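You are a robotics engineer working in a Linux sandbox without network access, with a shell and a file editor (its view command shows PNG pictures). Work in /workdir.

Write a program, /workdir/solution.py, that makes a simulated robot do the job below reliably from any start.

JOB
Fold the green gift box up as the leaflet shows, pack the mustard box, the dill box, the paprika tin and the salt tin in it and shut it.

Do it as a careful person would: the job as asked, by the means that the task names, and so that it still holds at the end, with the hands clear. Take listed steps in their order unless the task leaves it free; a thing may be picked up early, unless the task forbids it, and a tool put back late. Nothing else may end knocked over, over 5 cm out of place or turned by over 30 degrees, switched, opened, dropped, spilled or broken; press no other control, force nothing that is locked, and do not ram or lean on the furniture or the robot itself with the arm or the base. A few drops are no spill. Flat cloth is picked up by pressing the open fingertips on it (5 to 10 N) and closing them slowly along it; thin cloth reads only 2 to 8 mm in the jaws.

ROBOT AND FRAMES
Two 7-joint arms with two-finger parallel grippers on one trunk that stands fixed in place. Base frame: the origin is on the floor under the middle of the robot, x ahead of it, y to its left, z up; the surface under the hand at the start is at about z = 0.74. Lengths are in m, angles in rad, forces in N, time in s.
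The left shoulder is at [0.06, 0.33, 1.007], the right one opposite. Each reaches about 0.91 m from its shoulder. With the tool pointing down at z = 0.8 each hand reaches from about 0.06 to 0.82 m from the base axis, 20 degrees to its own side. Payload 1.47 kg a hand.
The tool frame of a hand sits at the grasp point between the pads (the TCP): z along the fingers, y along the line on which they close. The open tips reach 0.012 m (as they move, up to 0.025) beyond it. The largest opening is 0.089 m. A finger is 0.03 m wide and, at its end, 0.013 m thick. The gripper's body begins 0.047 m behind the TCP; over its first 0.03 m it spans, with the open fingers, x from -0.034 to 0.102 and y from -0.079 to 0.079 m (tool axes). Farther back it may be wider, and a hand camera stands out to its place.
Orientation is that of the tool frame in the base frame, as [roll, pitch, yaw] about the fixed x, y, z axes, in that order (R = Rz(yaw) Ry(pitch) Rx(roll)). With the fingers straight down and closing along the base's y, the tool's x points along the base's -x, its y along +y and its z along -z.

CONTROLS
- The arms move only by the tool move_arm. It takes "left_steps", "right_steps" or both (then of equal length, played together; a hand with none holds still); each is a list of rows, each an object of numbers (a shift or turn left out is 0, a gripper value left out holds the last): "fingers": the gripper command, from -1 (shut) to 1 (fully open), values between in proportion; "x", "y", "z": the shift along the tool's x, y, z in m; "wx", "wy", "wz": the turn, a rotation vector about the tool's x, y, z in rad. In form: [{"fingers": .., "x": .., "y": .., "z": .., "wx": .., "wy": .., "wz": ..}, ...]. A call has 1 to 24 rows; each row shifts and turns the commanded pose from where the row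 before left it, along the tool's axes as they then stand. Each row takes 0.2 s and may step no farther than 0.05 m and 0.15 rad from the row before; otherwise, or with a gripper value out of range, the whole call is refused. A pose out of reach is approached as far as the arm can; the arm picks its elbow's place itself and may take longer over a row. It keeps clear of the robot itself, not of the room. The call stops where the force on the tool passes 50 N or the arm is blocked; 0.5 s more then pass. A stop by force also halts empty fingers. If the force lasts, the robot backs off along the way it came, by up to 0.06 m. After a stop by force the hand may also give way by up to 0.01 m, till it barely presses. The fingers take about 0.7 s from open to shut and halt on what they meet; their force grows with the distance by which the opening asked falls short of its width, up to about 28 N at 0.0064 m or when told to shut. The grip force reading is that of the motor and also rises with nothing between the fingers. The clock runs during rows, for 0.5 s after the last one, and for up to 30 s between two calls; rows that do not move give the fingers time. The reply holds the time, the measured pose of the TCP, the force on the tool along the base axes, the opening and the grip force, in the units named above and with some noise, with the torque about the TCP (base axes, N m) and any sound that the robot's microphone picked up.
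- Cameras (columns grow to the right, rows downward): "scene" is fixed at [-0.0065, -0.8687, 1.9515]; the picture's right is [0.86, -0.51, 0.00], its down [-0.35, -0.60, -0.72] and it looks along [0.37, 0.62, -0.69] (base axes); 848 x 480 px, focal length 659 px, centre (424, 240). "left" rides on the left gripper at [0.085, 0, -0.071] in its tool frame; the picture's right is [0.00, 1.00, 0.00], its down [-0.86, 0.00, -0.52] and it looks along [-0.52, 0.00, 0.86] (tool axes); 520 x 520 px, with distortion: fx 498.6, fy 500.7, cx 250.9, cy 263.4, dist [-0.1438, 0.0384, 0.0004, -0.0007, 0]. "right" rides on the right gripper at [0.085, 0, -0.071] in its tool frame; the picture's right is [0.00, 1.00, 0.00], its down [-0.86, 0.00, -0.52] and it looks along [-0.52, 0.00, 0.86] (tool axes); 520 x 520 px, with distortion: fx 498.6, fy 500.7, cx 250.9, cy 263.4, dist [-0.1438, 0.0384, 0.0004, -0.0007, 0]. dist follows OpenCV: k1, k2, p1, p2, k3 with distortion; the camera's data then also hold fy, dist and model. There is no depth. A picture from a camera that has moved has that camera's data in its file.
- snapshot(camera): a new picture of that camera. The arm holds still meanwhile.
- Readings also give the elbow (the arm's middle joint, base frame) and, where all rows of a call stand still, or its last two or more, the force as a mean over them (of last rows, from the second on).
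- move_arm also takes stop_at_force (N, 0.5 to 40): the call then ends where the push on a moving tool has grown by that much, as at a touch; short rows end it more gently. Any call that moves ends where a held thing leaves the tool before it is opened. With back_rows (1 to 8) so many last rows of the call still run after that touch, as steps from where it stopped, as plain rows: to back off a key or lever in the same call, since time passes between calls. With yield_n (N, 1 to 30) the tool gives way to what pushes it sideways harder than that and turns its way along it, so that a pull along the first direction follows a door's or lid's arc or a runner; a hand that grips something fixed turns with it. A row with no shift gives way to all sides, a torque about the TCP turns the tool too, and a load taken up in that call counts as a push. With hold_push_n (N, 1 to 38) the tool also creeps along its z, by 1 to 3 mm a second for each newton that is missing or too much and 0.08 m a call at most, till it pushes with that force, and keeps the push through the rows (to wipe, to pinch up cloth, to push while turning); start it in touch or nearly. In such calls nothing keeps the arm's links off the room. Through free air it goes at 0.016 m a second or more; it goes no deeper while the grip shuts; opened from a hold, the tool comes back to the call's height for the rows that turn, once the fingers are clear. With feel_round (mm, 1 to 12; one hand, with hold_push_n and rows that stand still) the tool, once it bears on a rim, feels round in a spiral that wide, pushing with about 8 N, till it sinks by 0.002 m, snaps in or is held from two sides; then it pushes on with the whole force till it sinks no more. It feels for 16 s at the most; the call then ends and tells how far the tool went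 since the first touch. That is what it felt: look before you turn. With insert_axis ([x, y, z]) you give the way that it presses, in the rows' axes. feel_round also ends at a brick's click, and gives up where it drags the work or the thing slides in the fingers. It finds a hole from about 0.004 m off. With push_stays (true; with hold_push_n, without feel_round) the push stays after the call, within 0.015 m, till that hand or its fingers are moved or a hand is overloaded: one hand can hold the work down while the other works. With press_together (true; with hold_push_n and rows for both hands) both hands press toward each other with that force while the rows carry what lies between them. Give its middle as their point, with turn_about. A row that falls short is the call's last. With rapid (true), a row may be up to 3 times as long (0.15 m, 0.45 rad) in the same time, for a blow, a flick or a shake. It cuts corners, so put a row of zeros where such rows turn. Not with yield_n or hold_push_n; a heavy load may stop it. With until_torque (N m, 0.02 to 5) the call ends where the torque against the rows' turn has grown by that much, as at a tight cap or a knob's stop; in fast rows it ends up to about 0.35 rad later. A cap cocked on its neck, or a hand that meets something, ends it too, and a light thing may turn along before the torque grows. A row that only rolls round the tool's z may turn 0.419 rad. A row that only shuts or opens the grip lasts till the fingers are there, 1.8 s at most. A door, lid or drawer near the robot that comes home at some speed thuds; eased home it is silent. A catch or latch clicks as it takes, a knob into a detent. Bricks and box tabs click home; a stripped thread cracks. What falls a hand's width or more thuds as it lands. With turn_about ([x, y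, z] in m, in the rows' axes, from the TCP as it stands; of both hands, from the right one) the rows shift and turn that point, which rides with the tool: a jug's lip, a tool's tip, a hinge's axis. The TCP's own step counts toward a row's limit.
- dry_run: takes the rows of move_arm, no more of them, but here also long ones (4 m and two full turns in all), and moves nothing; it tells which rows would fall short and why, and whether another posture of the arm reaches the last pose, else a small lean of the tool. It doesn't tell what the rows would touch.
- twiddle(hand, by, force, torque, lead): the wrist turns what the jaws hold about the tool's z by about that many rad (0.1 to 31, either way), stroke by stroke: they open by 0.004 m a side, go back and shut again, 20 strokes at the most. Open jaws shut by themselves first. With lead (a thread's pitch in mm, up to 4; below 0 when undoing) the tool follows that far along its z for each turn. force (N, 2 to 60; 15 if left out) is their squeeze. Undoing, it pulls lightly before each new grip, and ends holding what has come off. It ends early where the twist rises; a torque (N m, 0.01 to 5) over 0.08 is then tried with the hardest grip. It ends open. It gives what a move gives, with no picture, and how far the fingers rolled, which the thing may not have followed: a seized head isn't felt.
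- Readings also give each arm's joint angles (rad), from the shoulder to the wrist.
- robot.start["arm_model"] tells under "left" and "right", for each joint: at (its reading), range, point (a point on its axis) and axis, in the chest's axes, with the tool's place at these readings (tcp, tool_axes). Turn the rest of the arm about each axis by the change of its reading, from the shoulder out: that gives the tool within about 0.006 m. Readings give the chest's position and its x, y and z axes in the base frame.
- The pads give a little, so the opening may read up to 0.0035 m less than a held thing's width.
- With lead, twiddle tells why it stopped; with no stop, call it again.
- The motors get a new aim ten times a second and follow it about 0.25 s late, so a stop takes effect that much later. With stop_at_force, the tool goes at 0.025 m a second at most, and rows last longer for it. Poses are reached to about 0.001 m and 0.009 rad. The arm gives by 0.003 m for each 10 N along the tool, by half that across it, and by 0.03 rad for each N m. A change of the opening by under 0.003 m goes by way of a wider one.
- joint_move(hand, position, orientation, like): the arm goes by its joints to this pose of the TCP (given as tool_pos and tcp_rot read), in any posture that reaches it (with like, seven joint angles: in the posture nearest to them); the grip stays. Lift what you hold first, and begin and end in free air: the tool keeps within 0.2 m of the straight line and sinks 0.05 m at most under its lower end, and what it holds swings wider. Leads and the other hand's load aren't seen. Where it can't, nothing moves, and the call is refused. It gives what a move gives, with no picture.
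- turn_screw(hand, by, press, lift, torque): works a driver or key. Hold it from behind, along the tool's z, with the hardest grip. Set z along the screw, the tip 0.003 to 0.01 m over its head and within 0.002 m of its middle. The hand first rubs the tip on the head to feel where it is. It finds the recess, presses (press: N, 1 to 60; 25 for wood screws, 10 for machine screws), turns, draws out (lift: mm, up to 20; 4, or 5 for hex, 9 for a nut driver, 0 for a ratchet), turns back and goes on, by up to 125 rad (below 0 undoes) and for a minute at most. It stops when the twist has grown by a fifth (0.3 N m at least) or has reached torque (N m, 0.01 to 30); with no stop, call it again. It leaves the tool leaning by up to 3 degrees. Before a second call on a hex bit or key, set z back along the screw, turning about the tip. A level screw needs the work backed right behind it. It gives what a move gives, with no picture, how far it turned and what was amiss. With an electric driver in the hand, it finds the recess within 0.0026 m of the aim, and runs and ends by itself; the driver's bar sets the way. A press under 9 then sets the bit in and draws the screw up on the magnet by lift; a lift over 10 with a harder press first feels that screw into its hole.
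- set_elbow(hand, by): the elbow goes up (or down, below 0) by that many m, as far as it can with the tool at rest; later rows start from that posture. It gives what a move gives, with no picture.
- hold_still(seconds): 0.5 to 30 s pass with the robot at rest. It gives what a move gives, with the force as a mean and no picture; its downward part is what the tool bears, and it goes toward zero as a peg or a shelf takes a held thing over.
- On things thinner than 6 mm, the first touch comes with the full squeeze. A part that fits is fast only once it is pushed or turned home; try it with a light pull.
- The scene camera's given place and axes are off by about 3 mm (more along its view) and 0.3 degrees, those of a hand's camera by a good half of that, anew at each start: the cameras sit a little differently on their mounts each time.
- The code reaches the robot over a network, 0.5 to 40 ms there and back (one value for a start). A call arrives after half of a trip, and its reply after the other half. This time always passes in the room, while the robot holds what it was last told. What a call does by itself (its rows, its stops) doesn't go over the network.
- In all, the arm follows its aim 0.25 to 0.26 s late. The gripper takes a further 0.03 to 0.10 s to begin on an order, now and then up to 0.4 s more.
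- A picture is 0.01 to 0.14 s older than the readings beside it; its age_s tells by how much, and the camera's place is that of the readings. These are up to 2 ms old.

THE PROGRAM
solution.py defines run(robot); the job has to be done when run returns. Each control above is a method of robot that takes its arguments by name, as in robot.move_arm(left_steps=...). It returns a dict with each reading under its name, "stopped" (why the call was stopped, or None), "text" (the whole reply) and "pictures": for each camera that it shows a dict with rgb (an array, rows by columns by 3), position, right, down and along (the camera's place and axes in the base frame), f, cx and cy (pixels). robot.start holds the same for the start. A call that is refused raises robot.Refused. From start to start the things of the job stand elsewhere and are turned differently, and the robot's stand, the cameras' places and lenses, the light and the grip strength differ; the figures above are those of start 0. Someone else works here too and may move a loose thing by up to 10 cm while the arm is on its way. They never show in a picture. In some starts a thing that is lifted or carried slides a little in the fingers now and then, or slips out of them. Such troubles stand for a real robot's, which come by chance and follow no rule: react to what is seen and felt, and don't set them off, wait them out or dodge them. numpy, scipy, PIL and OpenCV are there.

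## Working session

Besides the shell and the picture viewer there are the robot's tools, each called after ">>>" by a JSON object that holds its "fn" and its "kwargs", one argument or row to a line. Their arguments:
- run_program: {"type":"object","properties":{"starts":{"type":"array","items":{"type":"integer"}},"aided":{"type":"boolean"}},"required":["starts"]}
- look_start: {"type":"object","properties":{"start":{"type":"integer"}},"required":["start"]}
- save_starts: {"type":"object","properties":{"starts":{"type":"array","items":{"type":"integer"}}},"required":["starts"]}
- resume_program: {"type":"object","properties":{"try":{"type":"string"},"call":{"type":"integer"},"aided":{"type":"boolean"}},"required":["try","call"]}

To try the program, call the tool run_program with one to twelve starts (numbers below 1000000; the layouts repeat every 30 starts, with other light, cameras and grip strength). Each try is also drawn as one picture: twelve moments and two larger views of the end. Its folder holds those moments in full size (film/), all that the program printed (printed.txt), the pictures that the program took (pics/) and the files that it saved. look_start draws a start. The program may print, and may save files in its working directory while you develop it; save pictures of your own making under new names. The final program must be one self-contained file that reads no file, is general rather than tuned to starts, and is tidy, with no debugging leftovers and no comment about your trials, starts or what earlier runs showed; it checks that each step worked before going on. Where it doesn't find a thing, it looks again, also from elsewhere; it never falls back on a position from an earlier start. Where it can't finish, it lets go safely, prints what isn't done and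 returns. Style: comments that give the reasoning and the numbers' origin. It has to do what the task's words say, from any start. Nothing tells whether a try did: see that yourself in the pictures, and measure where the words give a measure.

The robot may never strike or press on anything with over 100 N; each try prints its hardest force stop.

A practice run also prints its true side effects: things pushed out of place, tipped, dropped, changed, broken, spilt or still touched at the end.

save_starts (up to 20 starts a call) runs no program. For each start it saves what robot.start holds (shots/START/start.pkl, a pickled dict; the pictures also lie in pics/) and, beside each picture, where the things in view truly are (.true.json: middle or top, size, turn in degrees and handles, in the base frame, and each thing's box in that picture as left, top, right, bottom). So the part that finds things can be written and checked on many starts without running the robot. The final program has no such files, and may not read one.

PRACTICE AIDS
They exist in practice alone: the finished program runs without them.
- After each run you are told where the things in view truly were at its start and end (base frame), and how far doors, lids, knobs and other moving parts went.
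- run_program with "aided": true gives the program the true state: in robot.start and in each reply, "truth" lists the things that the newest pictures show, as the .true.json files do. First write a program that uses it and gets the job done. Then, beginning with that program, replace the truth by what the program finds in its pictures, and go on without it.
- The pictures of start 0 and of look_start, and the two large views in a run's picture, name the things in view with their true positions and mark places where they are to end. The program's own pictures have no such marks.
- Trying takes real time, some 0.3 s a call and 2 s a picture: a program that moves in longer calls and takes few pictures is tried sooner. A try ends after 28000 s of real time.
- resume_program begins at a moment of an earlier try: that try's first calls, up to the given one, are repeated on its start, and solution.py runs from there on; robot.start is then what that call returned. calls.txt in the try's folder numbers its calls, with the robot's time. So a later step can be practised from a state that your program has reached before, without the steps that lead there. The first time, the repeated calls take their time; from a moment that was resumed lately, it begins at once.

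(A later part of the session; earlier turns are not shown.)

View /workdir/dev/sheet0.png

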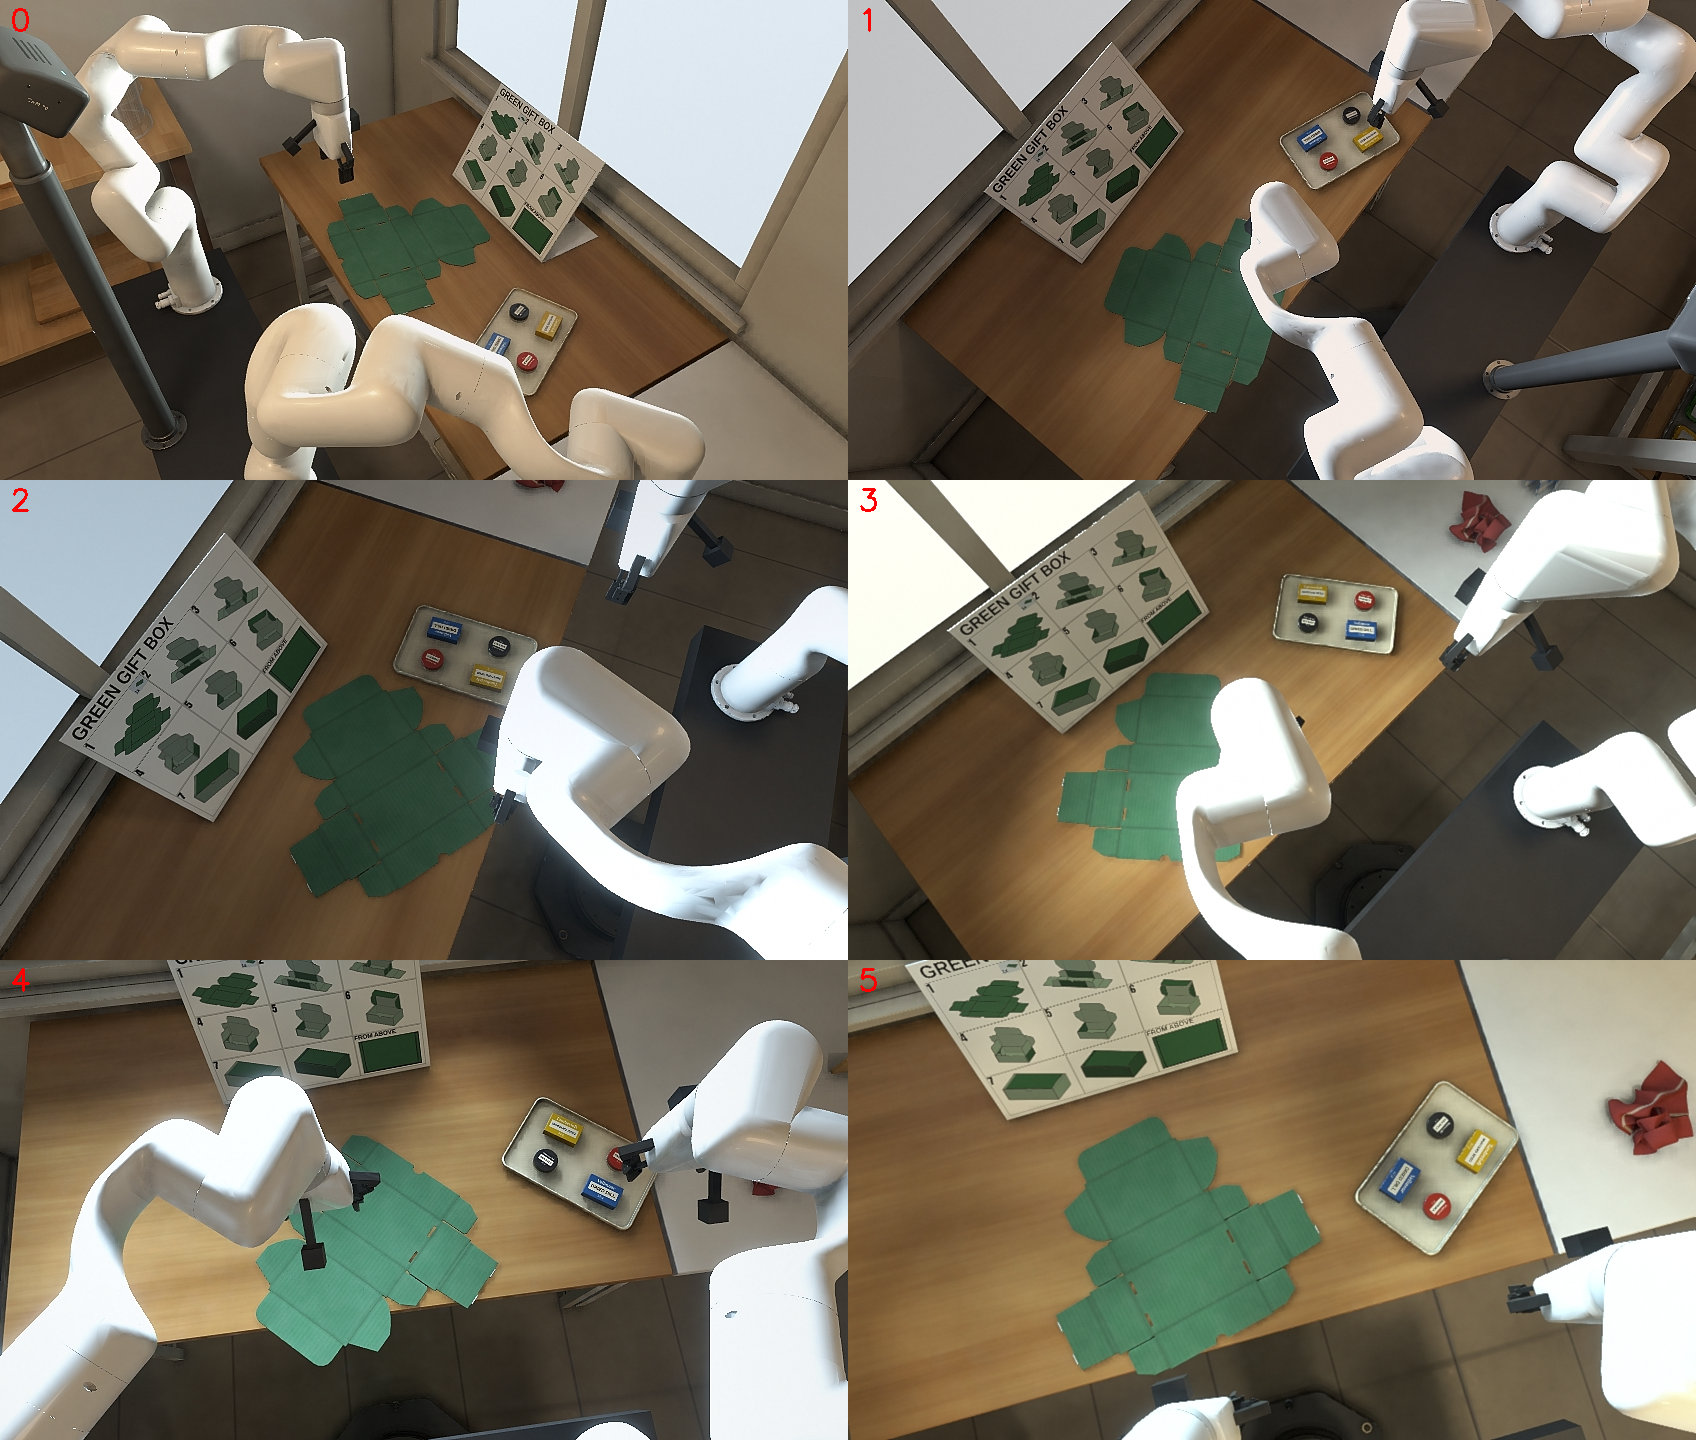

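View /workdir/dev/sheet6.png

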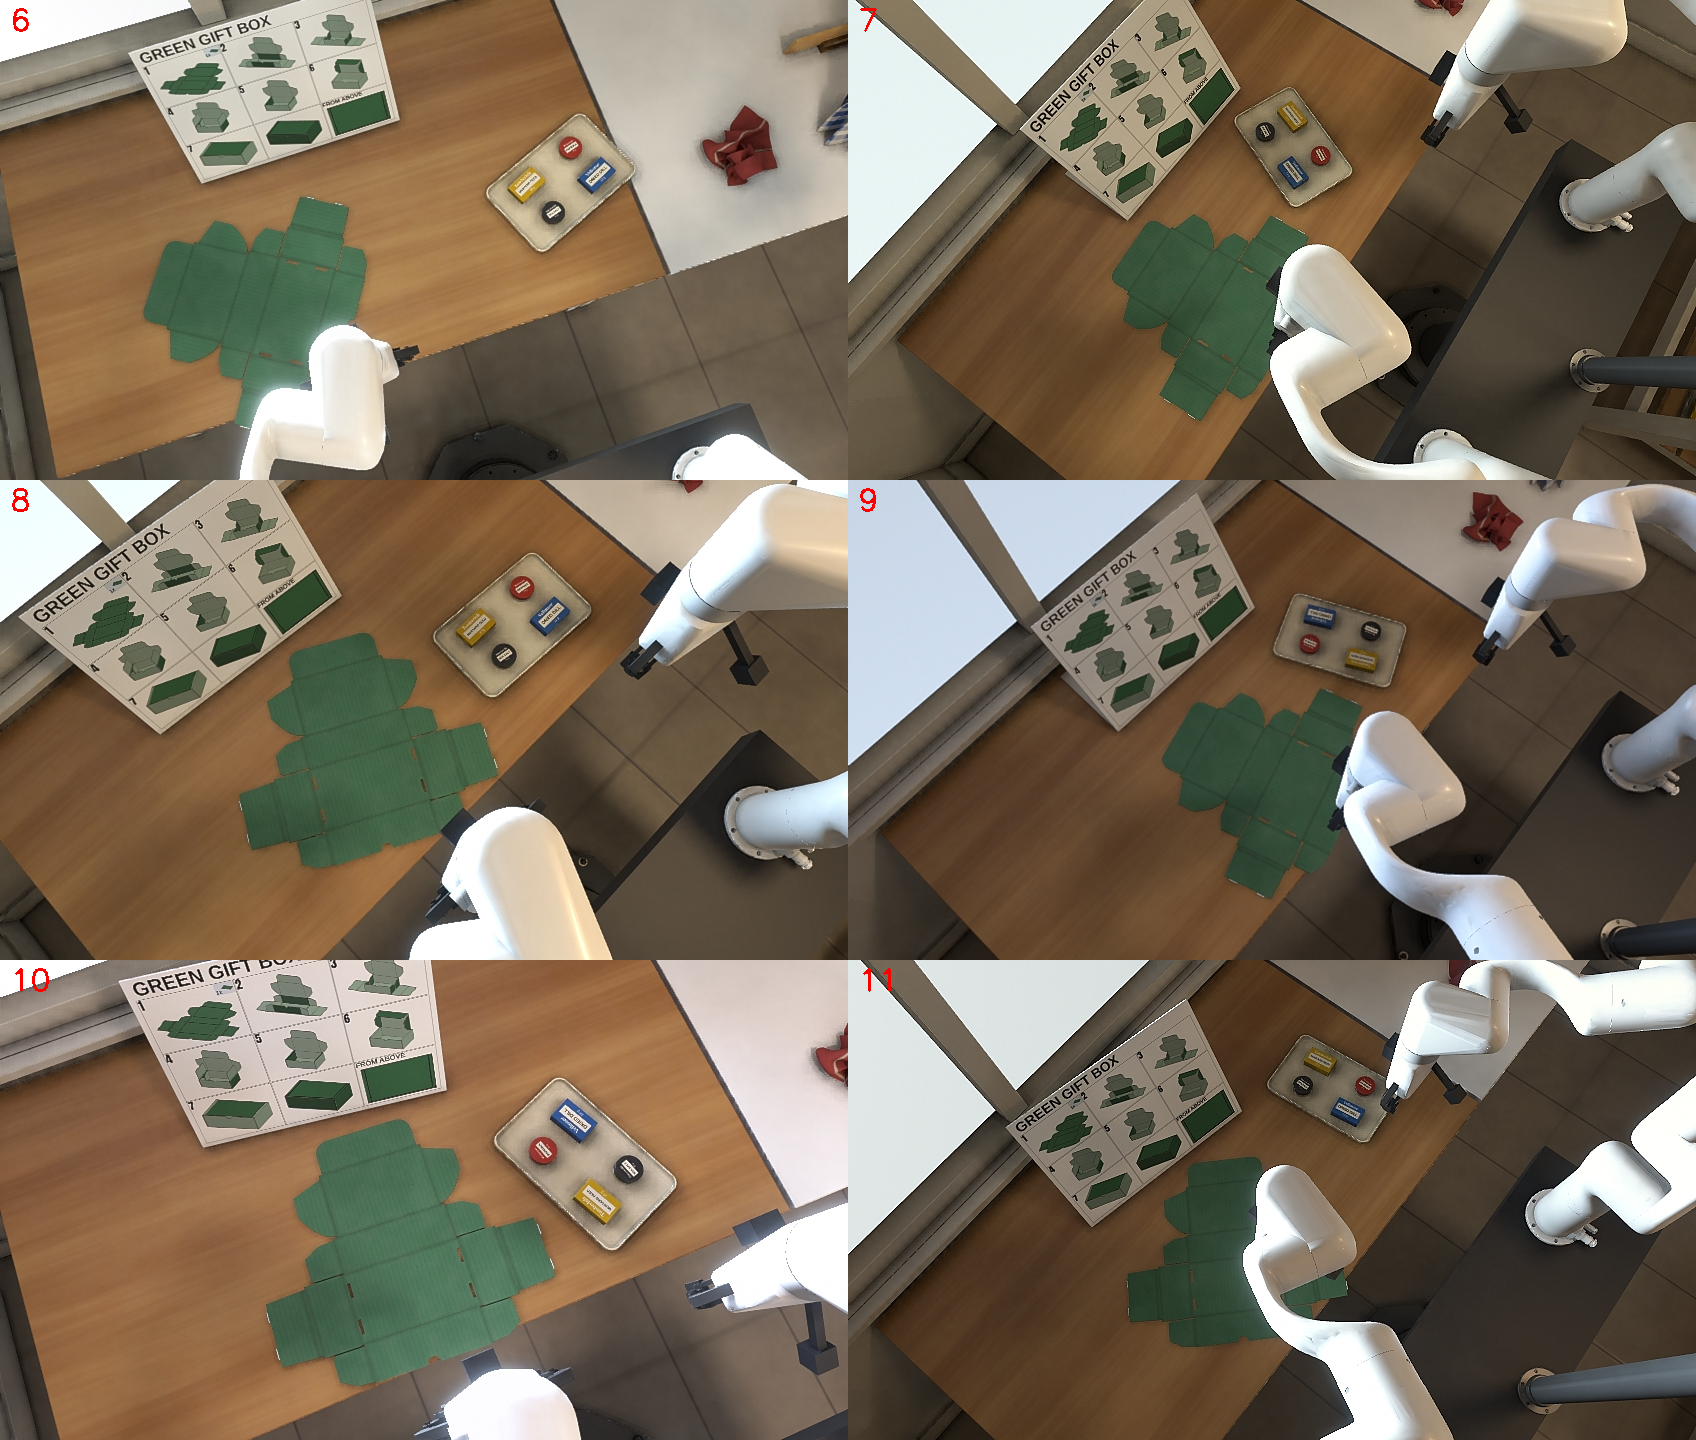

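```bash
cd /workdir; cat > dev/lib0.py <<'E'
import numpy as np, cv2, json, math, pickle
from scipy.spatial.transform import Rotation as Rot

def rpy(r): return Rot.from_euler('xyz', r).as_matrix()
def rv(v): return Rot.from_rotvec(v).as_matrix()
def unit(v): v=np.asarray(v,float); return v/np.linalg.norm(v)
DOWN=np.array([[-1,0,0],[0,1,0],[0,0,-1.]])

class Rig:
    def __init__(s, robot):
        s.r=robot; s.last=robot.start
        s.cmd={h:(np.array(s.last[h+'_tool_pos']), rpy(s.last[h+'_tcp_rot'])) for h in ('left','right')}
    def meas(s,h): return np.array(s.last[h+'_tool_pos']), rpy(s.last[h+'_tcp_rot'])
    def rows(s,h,p,R,fingers=None,step=0.04,ang=0.13):
        p0,R0=s.meas(h)
        w=Rot.from_matrix(R0.T@R).as_rotvec()
        n=max(1,int(np.ceil(np.linalg.norm(p-p0)/step)),int(np.ceil(np.linalg.norm(w)/ang)))
        out=[];Rc=R0
        for i in range(n):
            d=Rc.T@(p-p0)/n
            row=dict(x=d[0],y=d[1],z=d[2],wx=w[0]/n,wy=w[1]/n,wz=w[2]/n)
            row={k:float(v) for k,v in row.items()}
            if fingers is not None: row['fingers']=fingers
            out.append(row); Rc=Rc@rv(w/n)
        return out
    def go(s,h,p,R,fingers=None,step=0.04,**kw):
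        rows=s.rows(h,np.array(p,float),R,fingers,step)
        for i in range(0,len(rows),24):
            s.last=s.r.move_arm(**{h+'_steps':rows[i:i+24]},**kw)
            if s.last['stopped']: break
        return s.last
E
cat dev/lib0.py > solution.py; cat >> solution.py <<'E'
def run(robot):
    g=Rig(robot)
    print([x for x in dir(robot) if not x.startswith('_')])
    print(robot.start.keys())
    print(json.dumps(robot.start.get('truth')))
    r=g.go('left',[0.66,0.22,0.95],rv([0,-0.45,0])@DOWN)
    print(r['text']); print(r.keys(), r['pictures'].keys())
    r=robot.snapshot(camera='left')
    print(r['text']); print(r.keys(), r['pictures'].keys())
    for y in (0.13,0.22,0.31):
        r=g.go('left',[0.74,y,0.90],rv([0,-0.45,0])@DOWN)
        r=robot.snapshot(camera='left')
    r=g.go('left',[0.60,0.22,1.05],rv([0,0.45,0])@DOWN)
    r=robot.snapshot(camera='left')
    print(json.dumps(r.get('truth')))
    for x,y in ((0.5,0.12),(0.5,0.36),(0.7,0.12),(0.7,0.36)):
        r=g.go('left',[x,y,0.88],rv([0,0.45,0])@DOWN)
        r=robot.snapshot(camera='left')
    print(r['text'])
E
```

```text
(no output)
```

>>> {"fn": "run_program", "kwargs": {
  "starts": [0],
  "aided": true
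}}

```text
start 0: the program ran to its end; ended at 16 s after 18 calls; force stops 0; side effects: none; picture: runs/004_start0/film.png
truly, at the start (base frame, m): green gift box middle [0.528, 0.245, 0.741], turned -97.0 degrees; mustard box middle [0.737, -0.185, 0.753], turned -148.0 degrees; green gift box inside top [0.532, 0.244, 0.743], turned -97.0 degrees; dill box middle [0.595, -0.175, 0.753], turned -148.0 degrees; paprika tin middle [0.631, -0.242, 0.753], turned -157.0 degrees; salt tin middle [0.7, -0.118, 0.753], turned -157.0 degrees; red napkin middle [0.566, -0.646, 0.762]; green gift box front wall middle [0.442, 0.256, 0.741], turned to 0.0 degrees (shut 90.0, open 0.0); green gift box right front ear middle [0.427, 0.137, 0.741], turned to -0.0 degrees (shut 90.0, open 0.0); green gift box right outer wall middle [0.511, 0.117, 0.741], turned to -0.0 degrees (shut 90.0, open 0.0); green gift box right wall top middle [0.507, 0.083, 0.741], turned to 0.0 degrees (shut 90.0, open 0.0); green gift box left front ear middle [0.458, 0.375, 0.741], turned to -0.0 degrees (shut 90.0, open 0.0); green gift box right inner wall middle [0.502, 0.05, 0.741], turned to 0.0 degrees (shut 90.0, open 0.0); green gift box back wall middle [0.614, 0.234, 0.741], turned to -0.0 degrees (shut 90.0, open 0.0); green gift box right back ear middle [0.597, 0.115, 0.741], turned to 0.0 degrees (shut 90.0, open 0.0); green gift box left outer wall middle [0.544, 0.373, 0.741], turned to -0.0 degrees (shut 90.0, open 0.0)
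truly, at the end (base frame, m): green gift box middle [0.528, 0.245, 0.741], turned -97.0 degrees; mustard box middle [0.737, -0.185, 0.753], turned -148.0 degrees; green gift box inside top [0.532, 0.244, 0.743], turned -97.0 degrees; dill box middle [0.595, -0.175, 0.753], turned -148.0 degrees; paprika tin middle [0.631, -0.242, 0.753], turned -157.0 degrees; salt tin middle [0.7, -0.118, 0.753], turned -157.0 degrees; green gift box back wall middle [0.614, 0.234, 0.741], turned to -0.0 degrees (shut 90.0, open 0.0); green gift box lid middle [0.699, 0.223, 0.741], turned to -0.0 degrees (shut 90.0, open 0.0); green gift box right lid wing middle [0.685, 0.114, 0.741], turned to 0.0 degrees (shut 90.0, open 0.0); green gift box right back ear middle [0.597, 0.115, 0.741], turned to 0.0 degrees (shut 90.0, open 0.0); green gift box tuck flap middle [0.78, 0.212, 0.741], turned to -0.0 degrees (shut 90.0, open 0.0); green gift box left lid wing middle [0.713, 0.331, 0.741], turned to 0.0 degrees (shut 90.0, open 0.0); green gift box left back ear middle [0.628, 0.353, 0.741], turned to 0.0 degrees (shut 90.0, open 0.0); green gift box right outer wall middle [0.511, 0.117, 0.741], turned to -0.0 degrees (shut 90.0, open 0.0); green gift box right wall top middle [0.507, 0.083, 0.741], turned to 0.0 degrees (shut 90.0, open 0.0); green gift box left outer wall middle [0.544, 0.373, 0.741], turned to -0.0 degrees (shut 90.0, open 0.0)
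truly, parts that move: green gift box front wall turns from 90 (shut) to 0 (open) degrees: 0 at the start, 0 to 0 on the way, 0 at the end; green gift box right front ear turns from 90 (shut) to 0 (open) degrees: -0 at the start, -0 to -0 on the way, -0 at the end; green gift box right outer wall turns from 90 (shut) to 0 (open) degrees: -0 at the start, -0 to -0 on the way, -0 at the end; green gift box right wall top turns from 90 (shut) to 0 (open) degrees: 0 at the start, 0 to 0 on the way, 0 at the end; green gift box left front ear turns from 90 (shut) to 0 (open) degrees: -0 at the start, -0 to -0 on the way, -0 at the end; green gift box right inner wall turns from 90 (shut) to 0 (open) degrees: 0 at the start, 0 to 0 on the way, 0 at the end; green gift box back wall turns from 90 (shut) to 0 (open) degrees: -0 at the start, -0 to -0 on the way, -0 at the end; green gift box right back ear turns from 90 (shut) to 0 (open) degrees: 0 at the start, 0 to 0 on the way, 0 at the end
2, 0.086], "yaw": -97.0}, {"name": "dill box", "centre": [0.595, -0.175, 0.753], "size": [0.066, 0.042, 0.018], "yaw": -148.0, "tilt": 0, "foot_top_z": [0.744, 0.762]}, {"name": "paprika tin", "centre": [0.631, -0.242, 0.753], "size": [0.046, 0.046, 0.018], "yaw": -157.0, "tilt": 0, "foot_top_z": [0.744, 0.762]}, {"name": "salt tin", "centre": [0.7, -0.118, 0.753], "size": [0.046, 0.046, 0.018], "yaw": -157.0, "tilt": 0, "foot_top_z": [0.744, 0.762]}, {"name": "red napkin", "centre": [0.566, -0.646, 0.762], "corners": [[0.514, -0.601, 0.741], [0.518, -0.713, 0.741], [0.664, -0.706, 0.746], [0.617, -0.586, 0.753]], "top_z": 0.804}, {"name": "green gift box back wall", "centre": [0.614, 0.234, 0.741], "moves": "turns", "axis": [-0.13, -0.99, 0.0], "pivot": [0.584, 0.238, 0.741], "now": -0.0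, "shut_open": [90.0, 0.0]}, {"name": "green gift box lid", "centre": [0.699, 0.223, 0.741], "moves": "turns", "axis": [-0.13, -0.99, 0.0], "pivot": [0.644, 0.23, 0.741], "now": -0.0, "shut_open": [90.0, 0.0]}, {"name": "green gift box right back ear", "centre": [0.597, 0.115, 0.741], "handles": [[0.591, 0.096, 0.741]], "moves": "turns", "axis": [-0.99, 0.13, 0.0], "pivot": [0.602, 0.14, 0.741], "now": 0.0, "shut_open": [90.0, 0.0]}, {"name": "green gift box left back ear", "centre": [0.628, 0.353, 0.741], "handles": [[0.627, 0.373, 0.741]], "moves": "turns", "axis": [0.99, -0.13, 0.0], "pivot": [0.627, 0.328, 0.741], "now": 0.0, "shut_open": [90.0, 0.0]}, {"name": "green gift box right lid wing", "centre": [0.685, 0.114, 0.741], "handles": [[0.694, 0.091, 0.741]], "moves": "turns", "axis": [-0.99, 0.13, 0.0], "pivot": [0.686, 0.137, 0.741], "now": 0.0, "shut_open": [90.0, 0.0]}, {"name": "green gift box right outer wall", "centre": [0.511, 0.117, 0.741], "moves": "turns", "axis": [-0.99, 0.13, 0.0], "pivot": [0.515, 0.147, 0.741], "now": -0.0, "shut_open": [90.0, 0.0]}, {"name": "green gift box left lid wing", "centre": [0.713, 0.331, 0.741], "handles": [[0.727, 0.351, 0.741]], "moves": "turns", "axis": [0.99, -0.13, 0.0], "pivot": [0.708, 0.309, 0.741], "now": 0.0, "shut_open": [90.0, 0.0]}, {"name": "green gift box left outer wall", "centre": [0.544, 0.373, 0.741], "moves": "turns", "axis": [0.99, -0.13, 0.0], "pivot": [0.54, 0.342, 0.741], "now": -0.0, "shut_open": [90.0, 0.0]}, {"name": "green gift box front wall", "centre": [0.442, 0.256, 0.741], "moves": "turns", "axis": [0.13, 0.99, 0.0], "pivot": [0.472, 0.252, 0.741], "now": 0.0, "shut_open": [90.0, 0.0]}]
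taken
```

```bash
cd /workdir; ls runs/004_start0 runs/004_start0/pics runs/004_start0/film; cut -c1-700 runs/004_start0/printed.txt; cat runs/004_start0/calls.txt | cut -c1-200
```

```text
runs/004_start0:
calls.txt
film
film.png
pics
printed.txt
solution.py

runs/004_start0/film:
00_0s.png
01_0s.png
02_7s.png
03_7s.png
04_7s.png
05_7s.png
06_13s.png
07_13s.png
08_13s.png
09_13s.png
10_16s.png
11_16s.png

runs/004_start0/pics:
000_left.json
000_left.png
000_right.json
000_right.png
000_scene.json
000_scene.png
002_left.json
002_left.png
004_left.json
004_left.png
006_left.json
006_left.png
009_left.json
009_left.png
011_left.json
011_left.png
013_left.json
013_left.png
016_left.json
016_left.png
018_left.json
018_left.png
020_left.json
020_left.png
['Refused', 'start']
dict_keys(['stopped', 'text', 't', 'left_tool_pos', 'left_tcp_rot', 'left_ft_force', 'left_wrist_torque', 'left_opening', 'left_gripper_force', 'left_joint angles', 'left_elbow', 'right_tool_pos', 'right_tcp_rot', 'right_ft_force', 'right_wrist_torque', 'right_opening', 'right_gripper_force', 'right_joint angles', 'right_elbow', 'chest position', 'chest axes', 'truth', 'pictures', 'arm_model'])
[{"name": "green gift box", "centre": [0.528, 0.245, 0.741], "size": [0.196, 0.113, 0.003], "yaw": -97.0, "tilt": 0, "foot_top_z": [0.74, 0.743]}, {"name": "mustard box", "centre": [0.737, -0.185, 0.753], "size": [0.066, 0.042, 0.018], "yaw": -148.0, "tilt": 0, "foot_top_z": [0.744, 0.762]}, {"name": "green gift box inside", "top": [0.532, 0.244, 0.743], "size": [0.152, 0.086], "yaw": -97.0}, {"name": "dill box", "centre": [0.595, -0.175, 0.753], "size": [0.066, 0.042, 0.018], "yaw": -148.0, "tilt": 0, "foot_top_z": [0.744, 0.762]}, {"name": "paprika tin", "centre": [0.631, -0.242, 0.753], "size": [0.046, 0.046,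 0.018], "yaw": -157.0, "tilt": 0, "foot_top_z": [0.744, 0.762]}, {"name": "salt 
t: 2.3
left_tool_pos: [0.6595, 0.2193, 0.9509]
left_tcp_rot: [-3.14, 0.445, 3.138]
left_ft_force: [-0.1, 0.0, -0.5]
left_wrist_torque: [0.0, 0.0, 0.0]
left_opening: 0.0888
left_gripper_force: 0.1
left_joint angles: [0.536, 0.23, -0.354, 1.986, -0.016, 0.503, -2.925]
left_elbow: [0.1668, 0.2864, 1.2816]
right_tool_pos: [0.4391, -0.6808, 0.9959]
right_tcp_rot: [-3.142, 0.0, -3.142]
right_ft_force: [0.6, 0.0, 0.6]
right_wrist_torque: [0.02, 0.01, -0.01]
right_opening: 0.0886
right_gripper_force: 0.0
right_joint angles: [-0.686, 0.138, -0.066, 1.791, 0.01, 1.213, 2.388]
right_elbow: [0.1297, -0.391, 1.2898]
left joints allow a turn about the tool's z of: [0.175, -6.283]
chest position: [0.0002, 0.0002, 1.0071]
chest axes: [[1.0, -0.0001, -0.0001], [0.0001, 1.0, 0.0], [0.0001, 0.0, 1.0]]
dict_keys(['stopped', 'text', 't', 'left_tool_pos', 'left_tcp_rot', 'left_ft_force', 'left_wrist_torque', 'left_opening', 'left_gripper_force', 'left_joint angles', 'left_elbow', 'right_tool_pos', 'right_tcp_rot', 'right_ft_force', 'right_wrist_torque', 'right_opening', 'right_gripper_force', 'right_joint angles', 'right_elbow', "left joints allow a turn about the tool's z of", 'chest position', 'chest axes', 'truth', 'pictures']) dict_keys([])
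taken
dict_keys(['stopped', 'text', 'taken', 'truth', 'pictures']) dict_keys(['left'])
[{"name": "green gift box", "centre": [0.528, 0.245, 0.741], "size": [0.196, 0.113, 0.003], "yaw": -97.0, "tilt": 0, "foot_top_z": [0.74, 0.743]}, {"name": "mustard box", "centre": [0.737, -0.185, 0.753], "size": [0.066, 0.042, 0.018], "yaw": -148.0, "tilt": 0, "foot_top_z": [0.744, 0.762]}, {"name": "green gift box inside", "top": [0.532, 0.244, 0.743], "size": [0.152, 0.086], "yaw": -97.0}, {"name": "dill box", "centre": [0.595, -0.175, 0.753], "size": [0.066, 0.042, 0.018], "yaw": -148.0, "tilt": 0, "foot_top_z": [0.744, 0.762]}, {"name": "paprika tin", "centre": [0.631, -0.242, 0.753], "size": [0.046, 0.046, 0.018], "yaw": -157.0, "tilt": 0, "foot_top_z": [0.744, 0.762]}, {"name": "salt 
taken
1 2.3 s move_arm
2 2.3 s snapshot
3 3.8 s move_arm
4 3.8 s snapshot
5 4.9 s move_arm
6 4.9 s snapshot
7 6.8 s move_arm
8 6.8 s snapshot
9 9.0 s move_arm
10 9.0 s snapshot
11 11.0 s move_arm
12 11.0 s snapshot
13 12.8 s move_arm
14 12.8 s snapshot
15 15.1 s move_arm
16 15.1 s snapshot
17 15.9 s move_arm
18 15.9 s snapshot
```

```bash
cd /workdir; cat > dev/mont.py <<'E'
import sys,cv2,numpy as np
# usage: mont.py out cols scale files...
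out,cols,sc=sys.argv[1],int(sys.argv[2]),float(sys.argv[3])
ims=[]
for f in sys.argv[4:]:
    im=cv2.imread(f); im=cv2.resize(im,None,fx=sc,fy=sc,interpolation=cv2.INTER_CUBIC if sc>1 else cv2.INTER_AREA)
    cv2.putText(im,f.split('/')[-1][:-4],(4,16),0,0.5,(0,255,255),1); ims.append(im)
H=max(i.shape[0] for i in ims);W=max(i.shape[1] for i in ims)
ims=[cv2.copyMakeBorder(i,0,H-i.shape[0],0,W-i.shape[1],0) for i in ims]
while len(ims)%cols: ims.append(np.zeros_like(ims[0]))
cv2.imwrite(out,np.vstack([np.hstack(ims[i:i+cols]) for i in range(0,len(ims),cols)]))
E
P=runs/004_start0/pics; python3 dev/mont.py dev/m.png 4 0.8 $P/002_left.png $P/004_left.png $P/006_left.png $P/009_left.png $P/011_left.png $P/013_left.png $P/016_left.png $P/018_left.png; python3 -c "
from PIL import Image
print(Image.open('runs/004_start0/film/00_0s.png').size, Image.open('runs/004_start0/film.png').size)"
```

```text
(640, 400) (1280, 1000)
```

View /workdir/dev/m.png

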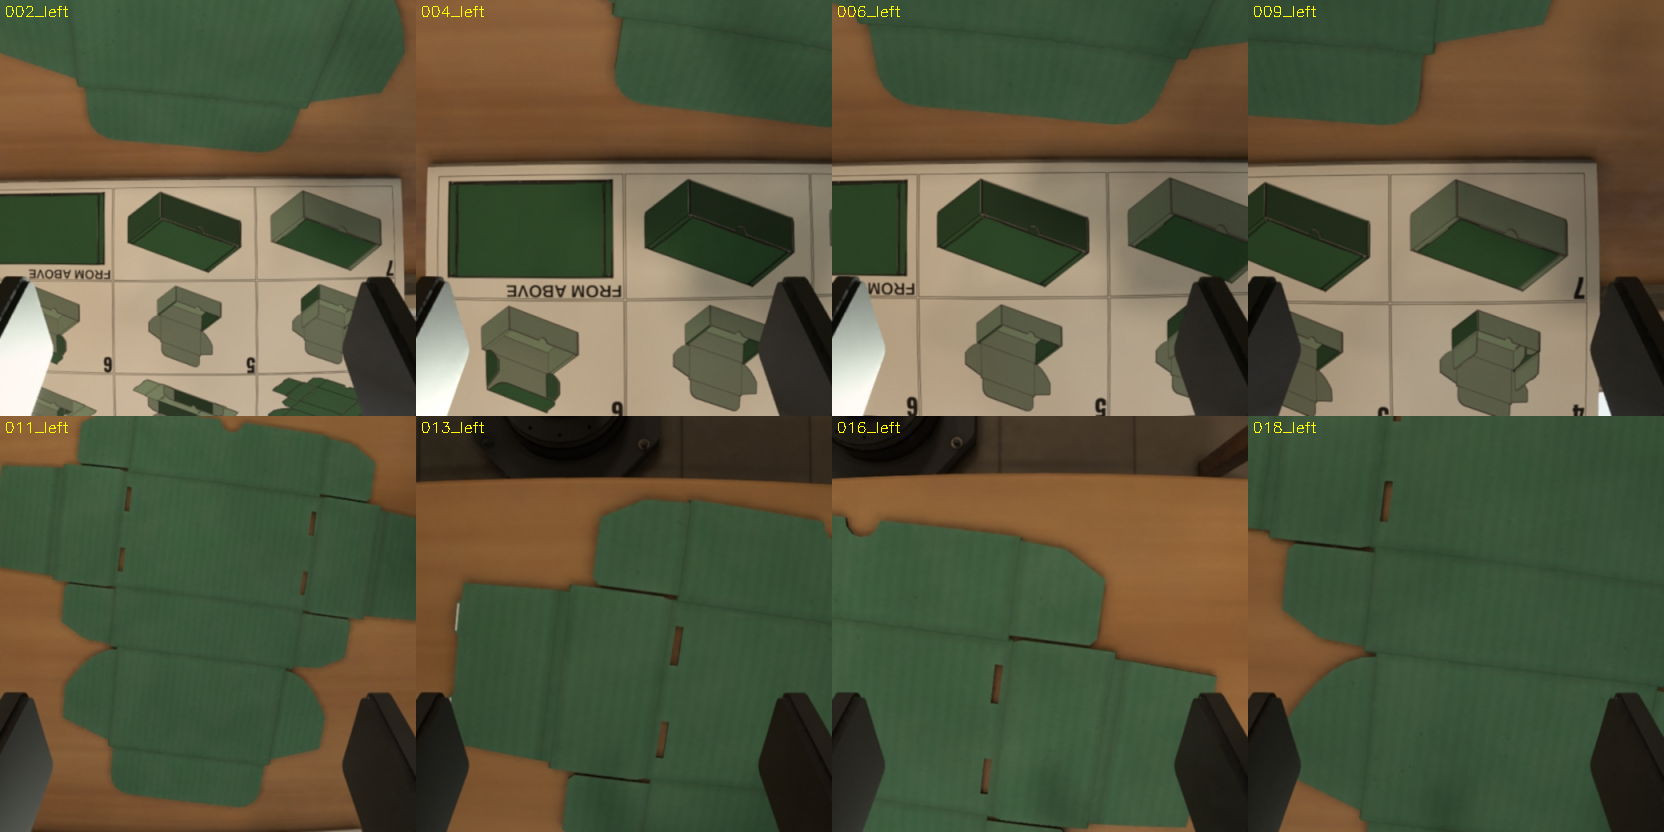

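```bash
cd /workdir; cat dev/lib0.py > solution.py; cat >> solution.py <<'E'
def run(robot):
    g=Rig(robot)
    g.go('left',[0.66,0.22,1.05],rv([0,-0.45,0])@DOWN)
    for y in (0.12,0.22,0.33):
        r=g.go('left',[0.80,y,1.0],rv([0,-0.45,0])@DOWN)
        r=robot.snapshot(camera='left')
    r=g.go('left',[0.70,0.22,1.12],rv([0,-0.35,0])@DOWN)
    r=robot.snapshot(camera='left')
    g.go('left',[0.55,0.22,1.05],rv([0,0.45,0])@DOWN)
    r=robot.snapshot(camera='left')
    for x,y in ((0.5,0.08),(0.5,0.24),(0.5,0.40),(0.6,0.40),(0.6,0.24),(0.6,0.08),(0.74,0.12),(0.74,0.32)):
        r=g.go('left',[x,y,0.88 if x<0.7 else 0.9],rv([0,0.45 if x<0.7 else 0.3,0])@DOWN)
        r=robot.snapshot(camera='left')
        for t in r['truth']:
            if 'pivot' in t: print(t)
E
```

```text
(no output)
```

>>> {"fn": "run_program", "kwargs": {
  "starts": [0],
  "aided": true
}}

```text
start 0: the program ran to its end; ended at 26 s after 27 calls; force stops 0; side effects: none; picture: runs/005_start0/film.png
truly, at the start (base frame, m): green gift box middle [0.528, 0.245, 0.741], turned -97.0 degrees; mustard box middle [0.737, -0.185, 0.753], turned -148.0 degrees; green gift box inside top [0.532, 0.244, 0.743], turned -97.0 degrees; dill box middle [0.595, -0.175, 0.753], turned -148.0 degrees; paprika tin middle [0.631, -0.242, 0.753], turned -157.0 degrees; salt tin middle [0.7, -0.118, 0.753], turned -157.0 degrees; red napkin middle [0.566, -0.646, 0.762]; green gift box front wall middle [0.442, 0.256, 0.741], turned to 0.0 degrees (shut 90.0, open 0.0); green gift box right front ear middle [0.427, 0.137, 0.741], turned to -0.0 degrees (shut 90.0, open 0.0); green gift box right outer wall middle [0.511, 0.117, 0.741], turned to -0.0 degrees (shut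 90.0, open 0.0); green gift box right wall top middle [0.507, 0.083, 0.741], turned to 0.0 degrees (shut 90.0, open 0.0); green gift box left front ear middle [0.458, 0.375, 0.741], turned to -0.0 degrees (shut 90.0, open 0.0); green gift box right inner wall middle [0.502, 0.05, 0.741], turned to 0.0 degrees (shut 90.0, open 0.0); green gift box back wall middle [0.614, 0.234, 0.741], turned to -0.0 degrees (shut 90.0, open 0.0); green gift box right back ear middle [0.597, 0.115, 0.741], turned to 0.0 degrees (shut 90.0, open 0.0); green gift box left outer wall middle [0.544, 0.373, 0.741], turned to -0.0 degrees (shut 90.0, open 0.0)
truly, at the end (base frame, m): green gift box middle [0.528, 0.245, 0.741], turned -97.0 degrees; mustard box middle [0.737, -0.185, 0.753], turned -148.0 degrees; green gift box inside top [0.532, 0.244, 0.743], turned -97.0 degrees; dill box middle [0.595, -0.175, 0.753], turned -148.0 degrees; paprika tin middle [0.631, -0.242, 0.753], turned -157.0 degrees; salt tin middle [0.7, -0.118, 0.753], turned -157.0 degrees; green gift box right lid wing middle [0.685, 0.114, 0.741], turned to 0.0 degrees (shut 90.0, open 0.0); green gift box right back ear middle [0.597, 0.115, 0.741], turned to 0.0 degrees (shut 90.0, open 0.0); green gift box lid middle [0.699, 0.223, 0.741], turned to -0.0 degrees (shut 90.0, open 0.0); green gift box back wall middle [0.614, 0.234, 0.741], turned to -0.0 degrees (shut 90.0, open 0.0); green gift box right outer wall middle [0.511, 0.117, 0.741], turned to -0.0 degrees (shut 90.0, open 0.0); green gift box tuck flap middle [0.78, 0.212, 0.741], turned to -0.0 degrees (shut 90.0, open 0.0); green gift box right wall top middle [0.507, 0.083, 0.741], turned to 0.0 degrees (shut 90.0, open 0.0); green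 gift box right inner wall middle [0.502, 0.05, 0.741], turned to 0.0 degrees (shut 90.0, open 0.0); green gift box left lid wing middle [0.713, 0.331, 0.741], turned to 0.0 degrees (shut 90.0, open 0.0); green gift box left back ear middle [0.628, 0.353, 0.741], turned to 0.0 degrees (shut 90.0, open 0.0)
truly, parts that move: green gift box front wall turns from 90 (shut) to 0 (open) degrees: 0 at the start, 0 to 0 on the way, 0 at the end; green gift box right front ear turns from 90 (shut) to 0 (open) degrees: -0 at the start, -0 to -0 on the way, -0 at the end; green gift box right outer wall turns from 90 (shut) to 0 (open) degrees: -0 at the start, -0 to -0 on the way, -0 at the end; green gift box right wall top turns from 90 (shut) to 0 (open) degrees: 0 at the start, 0 to 0 on the way, 0 at the end; green gift box left front ear turns from 90 (shut) to 0 (open) degrees: -0 at the start, -0 to -0 on the way, -0 at the end; green gift box right inner wall turns from 90 (shut) to 0 (open) degrees: 0 at the start, 0 to 0 on the way, 0 at the end; green gift box back wall turns from 90 (shut) to 0 (open) degrees: -0 at the start, -0 to -0 on the way, -0 at the end; green gift box right back ear turns from 90 (shut) to 0 (open) degrees: 0 at the start, 0 to 0 on the way, 0 at the end
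27, 0.137, 0.741], 'handles': [[0.429, 0.117, 0.741]], 'moves': 'turns', 'axis': [-0.99, 0.13, 0.0], 'pivot': [0.428, 0.162, 0.741], 'now': -0.0, 'shut_open': [90.0, 0.0]}
{'name': 'green gift box tuck flap', 'centre': [0.78, 0.212, 0.741], 'handles': [[0.799, 0.21, 0.741]], 'moves': 'turns', 'axis': [-0.13, -0.99, 0.0], 'pivot': [0.753, 0.216, 0.741], 'now': -0.0, 'shut_open': [90.0, 0.0]}
{'name': 'green gift box right lid wing', 'centre': [0.685, 0.114, 0.741], 'handles': [[0.694, 0.091, 0.741]], 'moves': 'turns', 'axis': [-0.99, 0.13, 0.0], 'pivot': [0.686, 0.137, 0.741], 'now': 0.0, 'shut_open': [90.0, 0.0]}
{'name': 'green gift box right back ear', 'centre': [0.597, 0.115, 0.741], 'handles': [[0.591, 0.096, 0.741]], 'moves': 'turns', 'axis': [-0.99, 0.13, 0.0], 'pivot': [0.602, 0.14, 0.741], 'now': 0.0, 'shut_open': [90.0, 0.0]}
{'name': 'green gift box lid', 'centre': [0.699, 0.223, 0.741], 'moves': 'turns', 'axis': [-0.13, -0.99, 0.0], 'pivot': [0.644, 0.23, 0.741], 'now': -0.0, 'shut_open': [90.0, 0.0]}
{'name': 'green gift box back wall', 'centre': [0.614, 0.234, 0.741], 'moves': 'turns', 'axis': [-0.13, -0.99, 0.0], 'pivot': [0.584, 0.238, 0.741], 'now': -0.0, 'shut_open': [90.0, 0.0]}
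{'name': 'green gift box right outer wall', 'centre': [0.511, 0.117, 0.741], 'moves': 'turns', 'axis': [-0.99, 0.13, 0.0], 'pivot': [0.515, 0.147, 0.741], 'now': -0.0, 'shut_open': [90.0, 0.0]}
{'name': 'green gift box tuck flap', 'centre': [0.78, 0.212, 0.741], 'handles': [[0.799, 0.21, 0.741]], 'moves': 'turns', 'axis': [-0.13, -0.99, 0.0], 'pivot': [0.753, 0.216, 0.741], 'now': -0.0, 'shut_open': [90.0, 0.0]}
{'name': 'green gift box right wall top', 'centre': [0.507, 0.083, 0.741], 'moves': 'turns', 'axis': [-0.99, 0.13, 0.0], 'pivot': [0.507, 0.087, 0.741], 'now': 0.0, 'shut_open': [90.0, 0.0]}
{'name': 'green gift box right inner wall', 'centre': [0.502, 0.05, 0.741], 'handles': [[0.5, 0.028, 0.741]], 'moves': 'turns', 'axis': [-0.99, 0.13, 0.0], 'pivot': [0.506, 0.08, 0.741], 'now': 0.0, 'shut_open': [90.0, 0.0]}
{'name': 'green gift box left lid wing', 'centre': [0.713, 0.331, 0.741], 'handles': [[0.727, 0.351, 0.741]], 'moves': 'turns', 'axis': [0.99, -0.13, 0.0], 'pivot': [0.708, 0.309, 0.741], 'now': 0.0, 'shut_open': [90.0, 0.0]}
{'name': 'green gift box left back ear', 'centre': [0.628, 0.353, 0.741], 'handles': [[0.627, 0.373, 0.741]], 'moves': 'turns', 'axis': [0.99, -0.13, 0.0], 'pivot': [0.627, 0.328, 0.741], 'now': 0.0, 'shut_open': [90.0, 0.0]}
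```

```bash
cd /workdir; sort -u runs/005_start0/printed.txt | cut -c25- | sed "s/'moves': 'turns', //; s/, 'now.*//" | sort -u; ls runs/005_start0/pics/*left.png
cat > dev/ortho.py <<'E'
import cv2,numpy as np,json,glob
def proj(c,P):
    R=np.array([c['right'],c['down'],c['along']]); q=(P-np.array(c['position']))@R.T
    x,y=q[...,0]/q[...,2],q[...,1]/q[...,2]
    if 'dist' in c:
        k1,k2,p1,p2,k3=c['dist']; r2=x*x+y*y; a=1+k1*r2+k2*r2*r2+k3*r2**3
        x,y=x*a+2*p1*x*y+p2*(r2+2*x*x), y*a+p1*(r2+2*y*y)+2*p2*x*y
        x=np.where(r2>1.2,1e3,x)
    return np.stack([c['cx']+c['f']*x,c['cy']+c.get('fy',c['f'])*y],-1)
if __name__=='__main__':
    fs=sorted(glob.glob('runs/005_start0/pics/*left.png'))[5:]
    yaw=np.radians(-97.4); ex=np.array([np.cos(yaw),np.sin(yaw),0]); ey=np.array([-np.sin(yaw),np.cos(yaw),0])
    o=np.array([0.528,0.245,0.743]); s=0.0003
    u=np.arange(-0.24,0.24,s); v=np.arange(0.30,-0.13,-s)
    U,V=np.meshgrid(u,v); P=o+U[...,None]*ex+V[...,None]*ey
    out=np.zeros(U.shape+(3,),np.uint8); best=np.full(U.shape,1e9)
    for f in fs:
        c=json.load(open(f[:-3]+'json')); im=cv2.imread(f); px=proj(c,P).astype(np.float32)
        w=cv2.remap(im,px[...,0],px[...,1],cv2.INTER_CUBIC)
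        d=np.hypot(px[...,0]-260,px[...,1]-230)*np.linalg.norm(P-c['position'],axis=-1)
        bad=(px[...,0]<2)|(px[...,0]>517)|(px[...,1]<2)|(px[...,1]>517)|((px[...,1]>335)&(np.abs(px[...,0]-255)>160))
        d[bad]=1e9; m=d<best; out[m]=w[m]; best[m]=d[m]
    out=np.clip(out*1.8,0,255).astype(np.uint8); cv2.imwrite('dev/ortho_raw.png',out)
    for a in range(-240,241,20):
        x=int((a/1000+0.24)/s); cv2.line(out,(x,0),(x,12),(255,255,255)); cv2.putText(out,str(a),(x-12,26),0,0.4,(255,255,255))
    for a in range(-120,301,20):
        y=int((0.30-a/1000)/s); cv2.line(out,(0,y),(12,y),(255,255,255)); cv2.putText(out,str(a),(14,y+4),0,0.4,(255,255,255))
    cv2.imwrite('dev/ortho.png',out)
E
python3 dev/ortho.py; P=runs/005_start0/pics; python3 - <<'E'
import cv2,glob,numpy as np
fs=sorted(glob.glob('/workdir/runs/005_start0/pics/*left.png'))[1:5]
cv2.imwrite('/workdir/dev/m.png',np.vstack([np.hstack([cv2.resize(cv2.imread(f)[::-1,::-1],None,fx=1.4,fy=1.4,interpolation=cv2.INTER_CUBIC) for f in ff]) for ff in (fs[:2],fs[2:])]))
E
```

```text
 back wall', 'centre': [0.614, 0.234, 0.741], 'axis': [-0.13, -0.99, 0.0], 'pivot': [0.584, 0.238, 0.741]
 front wall', 'centre': [0.442, 0.256, 0.741], 'axis': [0.13, 0.99, 0.0], 'pivot': [0.472, 0.252, 0.741]
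 left back ear', 'centre': [0.628, 0.353, 0.741], 'handles': [[0.627, 0.373, 0.741]], 'axis': [0.99, -0.13, 0.0], 'pivot': [0.627, 0.328, 0.741]
 left front ear', 'centre': [0.458, 0.375, 0.741], 'handles': [[0.464, 0.394, 0.741]], 'axis': [0.99, -0.13, 0.0], 'pivot': [0.453, 0.35, 0.741]
 left inner wall', 'centre': [0.553, 0.439, 0.741], 'handles': [[0.556, 0.462, 0.741]], 'axis': [0.99, -0.13, 0.0], 'pivot': [0.549, 0.41, 0.741]
 left lid wing', 'centre': [0.713, 0.331, 0.741], 'handles': [[0.727, 0.351, 0.741]], 'axis': [0.99, -0.13, 0.0], 'pivot': [0.708, 0.309, 0.741]
 left outer wall', 'centre': [0.544, 0.373, 0.741], 'axis': [0.99, -0.13, 0.0], 'pivot': [0.54, 0.342, 0.741]
 left wall top', 'centre': [0.549, 0.406, 0.741], 'axis': [0.99, -0.13, 0.0], 'pivot': [0.548, 0.403, 0.741]
 lid', 'centre': [0.699, 0.223, 0.741], 'axis': [-0.13, -0.99, 0.0], 'pivot': [0.644, 0.23, 0.741]
 right back ear', 'centre': [0.597, 0.115, 0.741], 'handles': [[0.591, 0.096, 0.741]], 'axis': [-0.99, 0.13, 0.0], 'pivot': [0.602, 0.14, 0.741]
 right front ear', 'centre': [0.427, 0.137, 0.741], 'handles': [[0.429, 0.117, 0.741]], 'axis': [-0.99, 0.13, 0.0], 'pivot': [0.428, 0.162, 0.741]
 right inner wall', 'centre': [0.502, 0.05, 0.741], 'handles': [[0.5, 0.028, 0.741]], 'axis': [-0.99, 0.13, 0.0], 'pivot': [0.506, 0.08, 0.741]
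 right lid wing', 'centre': [0.685, 0.114, 0.741], 'handles': [[0.694, 0.091, 0.741]], 'axis': [-0.99, 0.13, 0.0], 'pivot': [0.686, 0.137, 0.741]
 right outer wall', 'centre': [0.511, 0.117, 0.741], 'axis': [-0.99, 0.13, 0.0], 'pivot': [0.515, 0.147, 0.741]
 right wall top', 'centre': [0.507, 0.083, 0.741], 'axis': [-0.99, 0.13, 0.0], 'pivot': [0.507, 0.087, 0.741]
 tuck flap', 'centre': [0.78, 0.212, 0.741], 'handles': [[0.799, 0.21, 0.741]], 'axis': [-0.13, -0.99, 0.0], 'pivot': [0.753, 0.216, 0.741]
runs/005_start0/pics/000_left.png
runs/005_start0/pics/003_left.png
runs/005_start0/pics/006_left.png
runs/005_start0/pics/008_left.png
runs/005_start0/pics/010_left.png
runs/005_start0/pics/013_left.png
runs/005_start0/pics/015_left.png
runs/005_start0/pics/017_left.png
runs/005_start0/pics/020_left.png
runs/005_start0/pics/022_left.png
runs/005_start0/pics/024_left.png
runs/005_start0/pics/026_left.png
runs/005_start0/pics/029_left.png
runs/005_start0/pics/031_left.png
```

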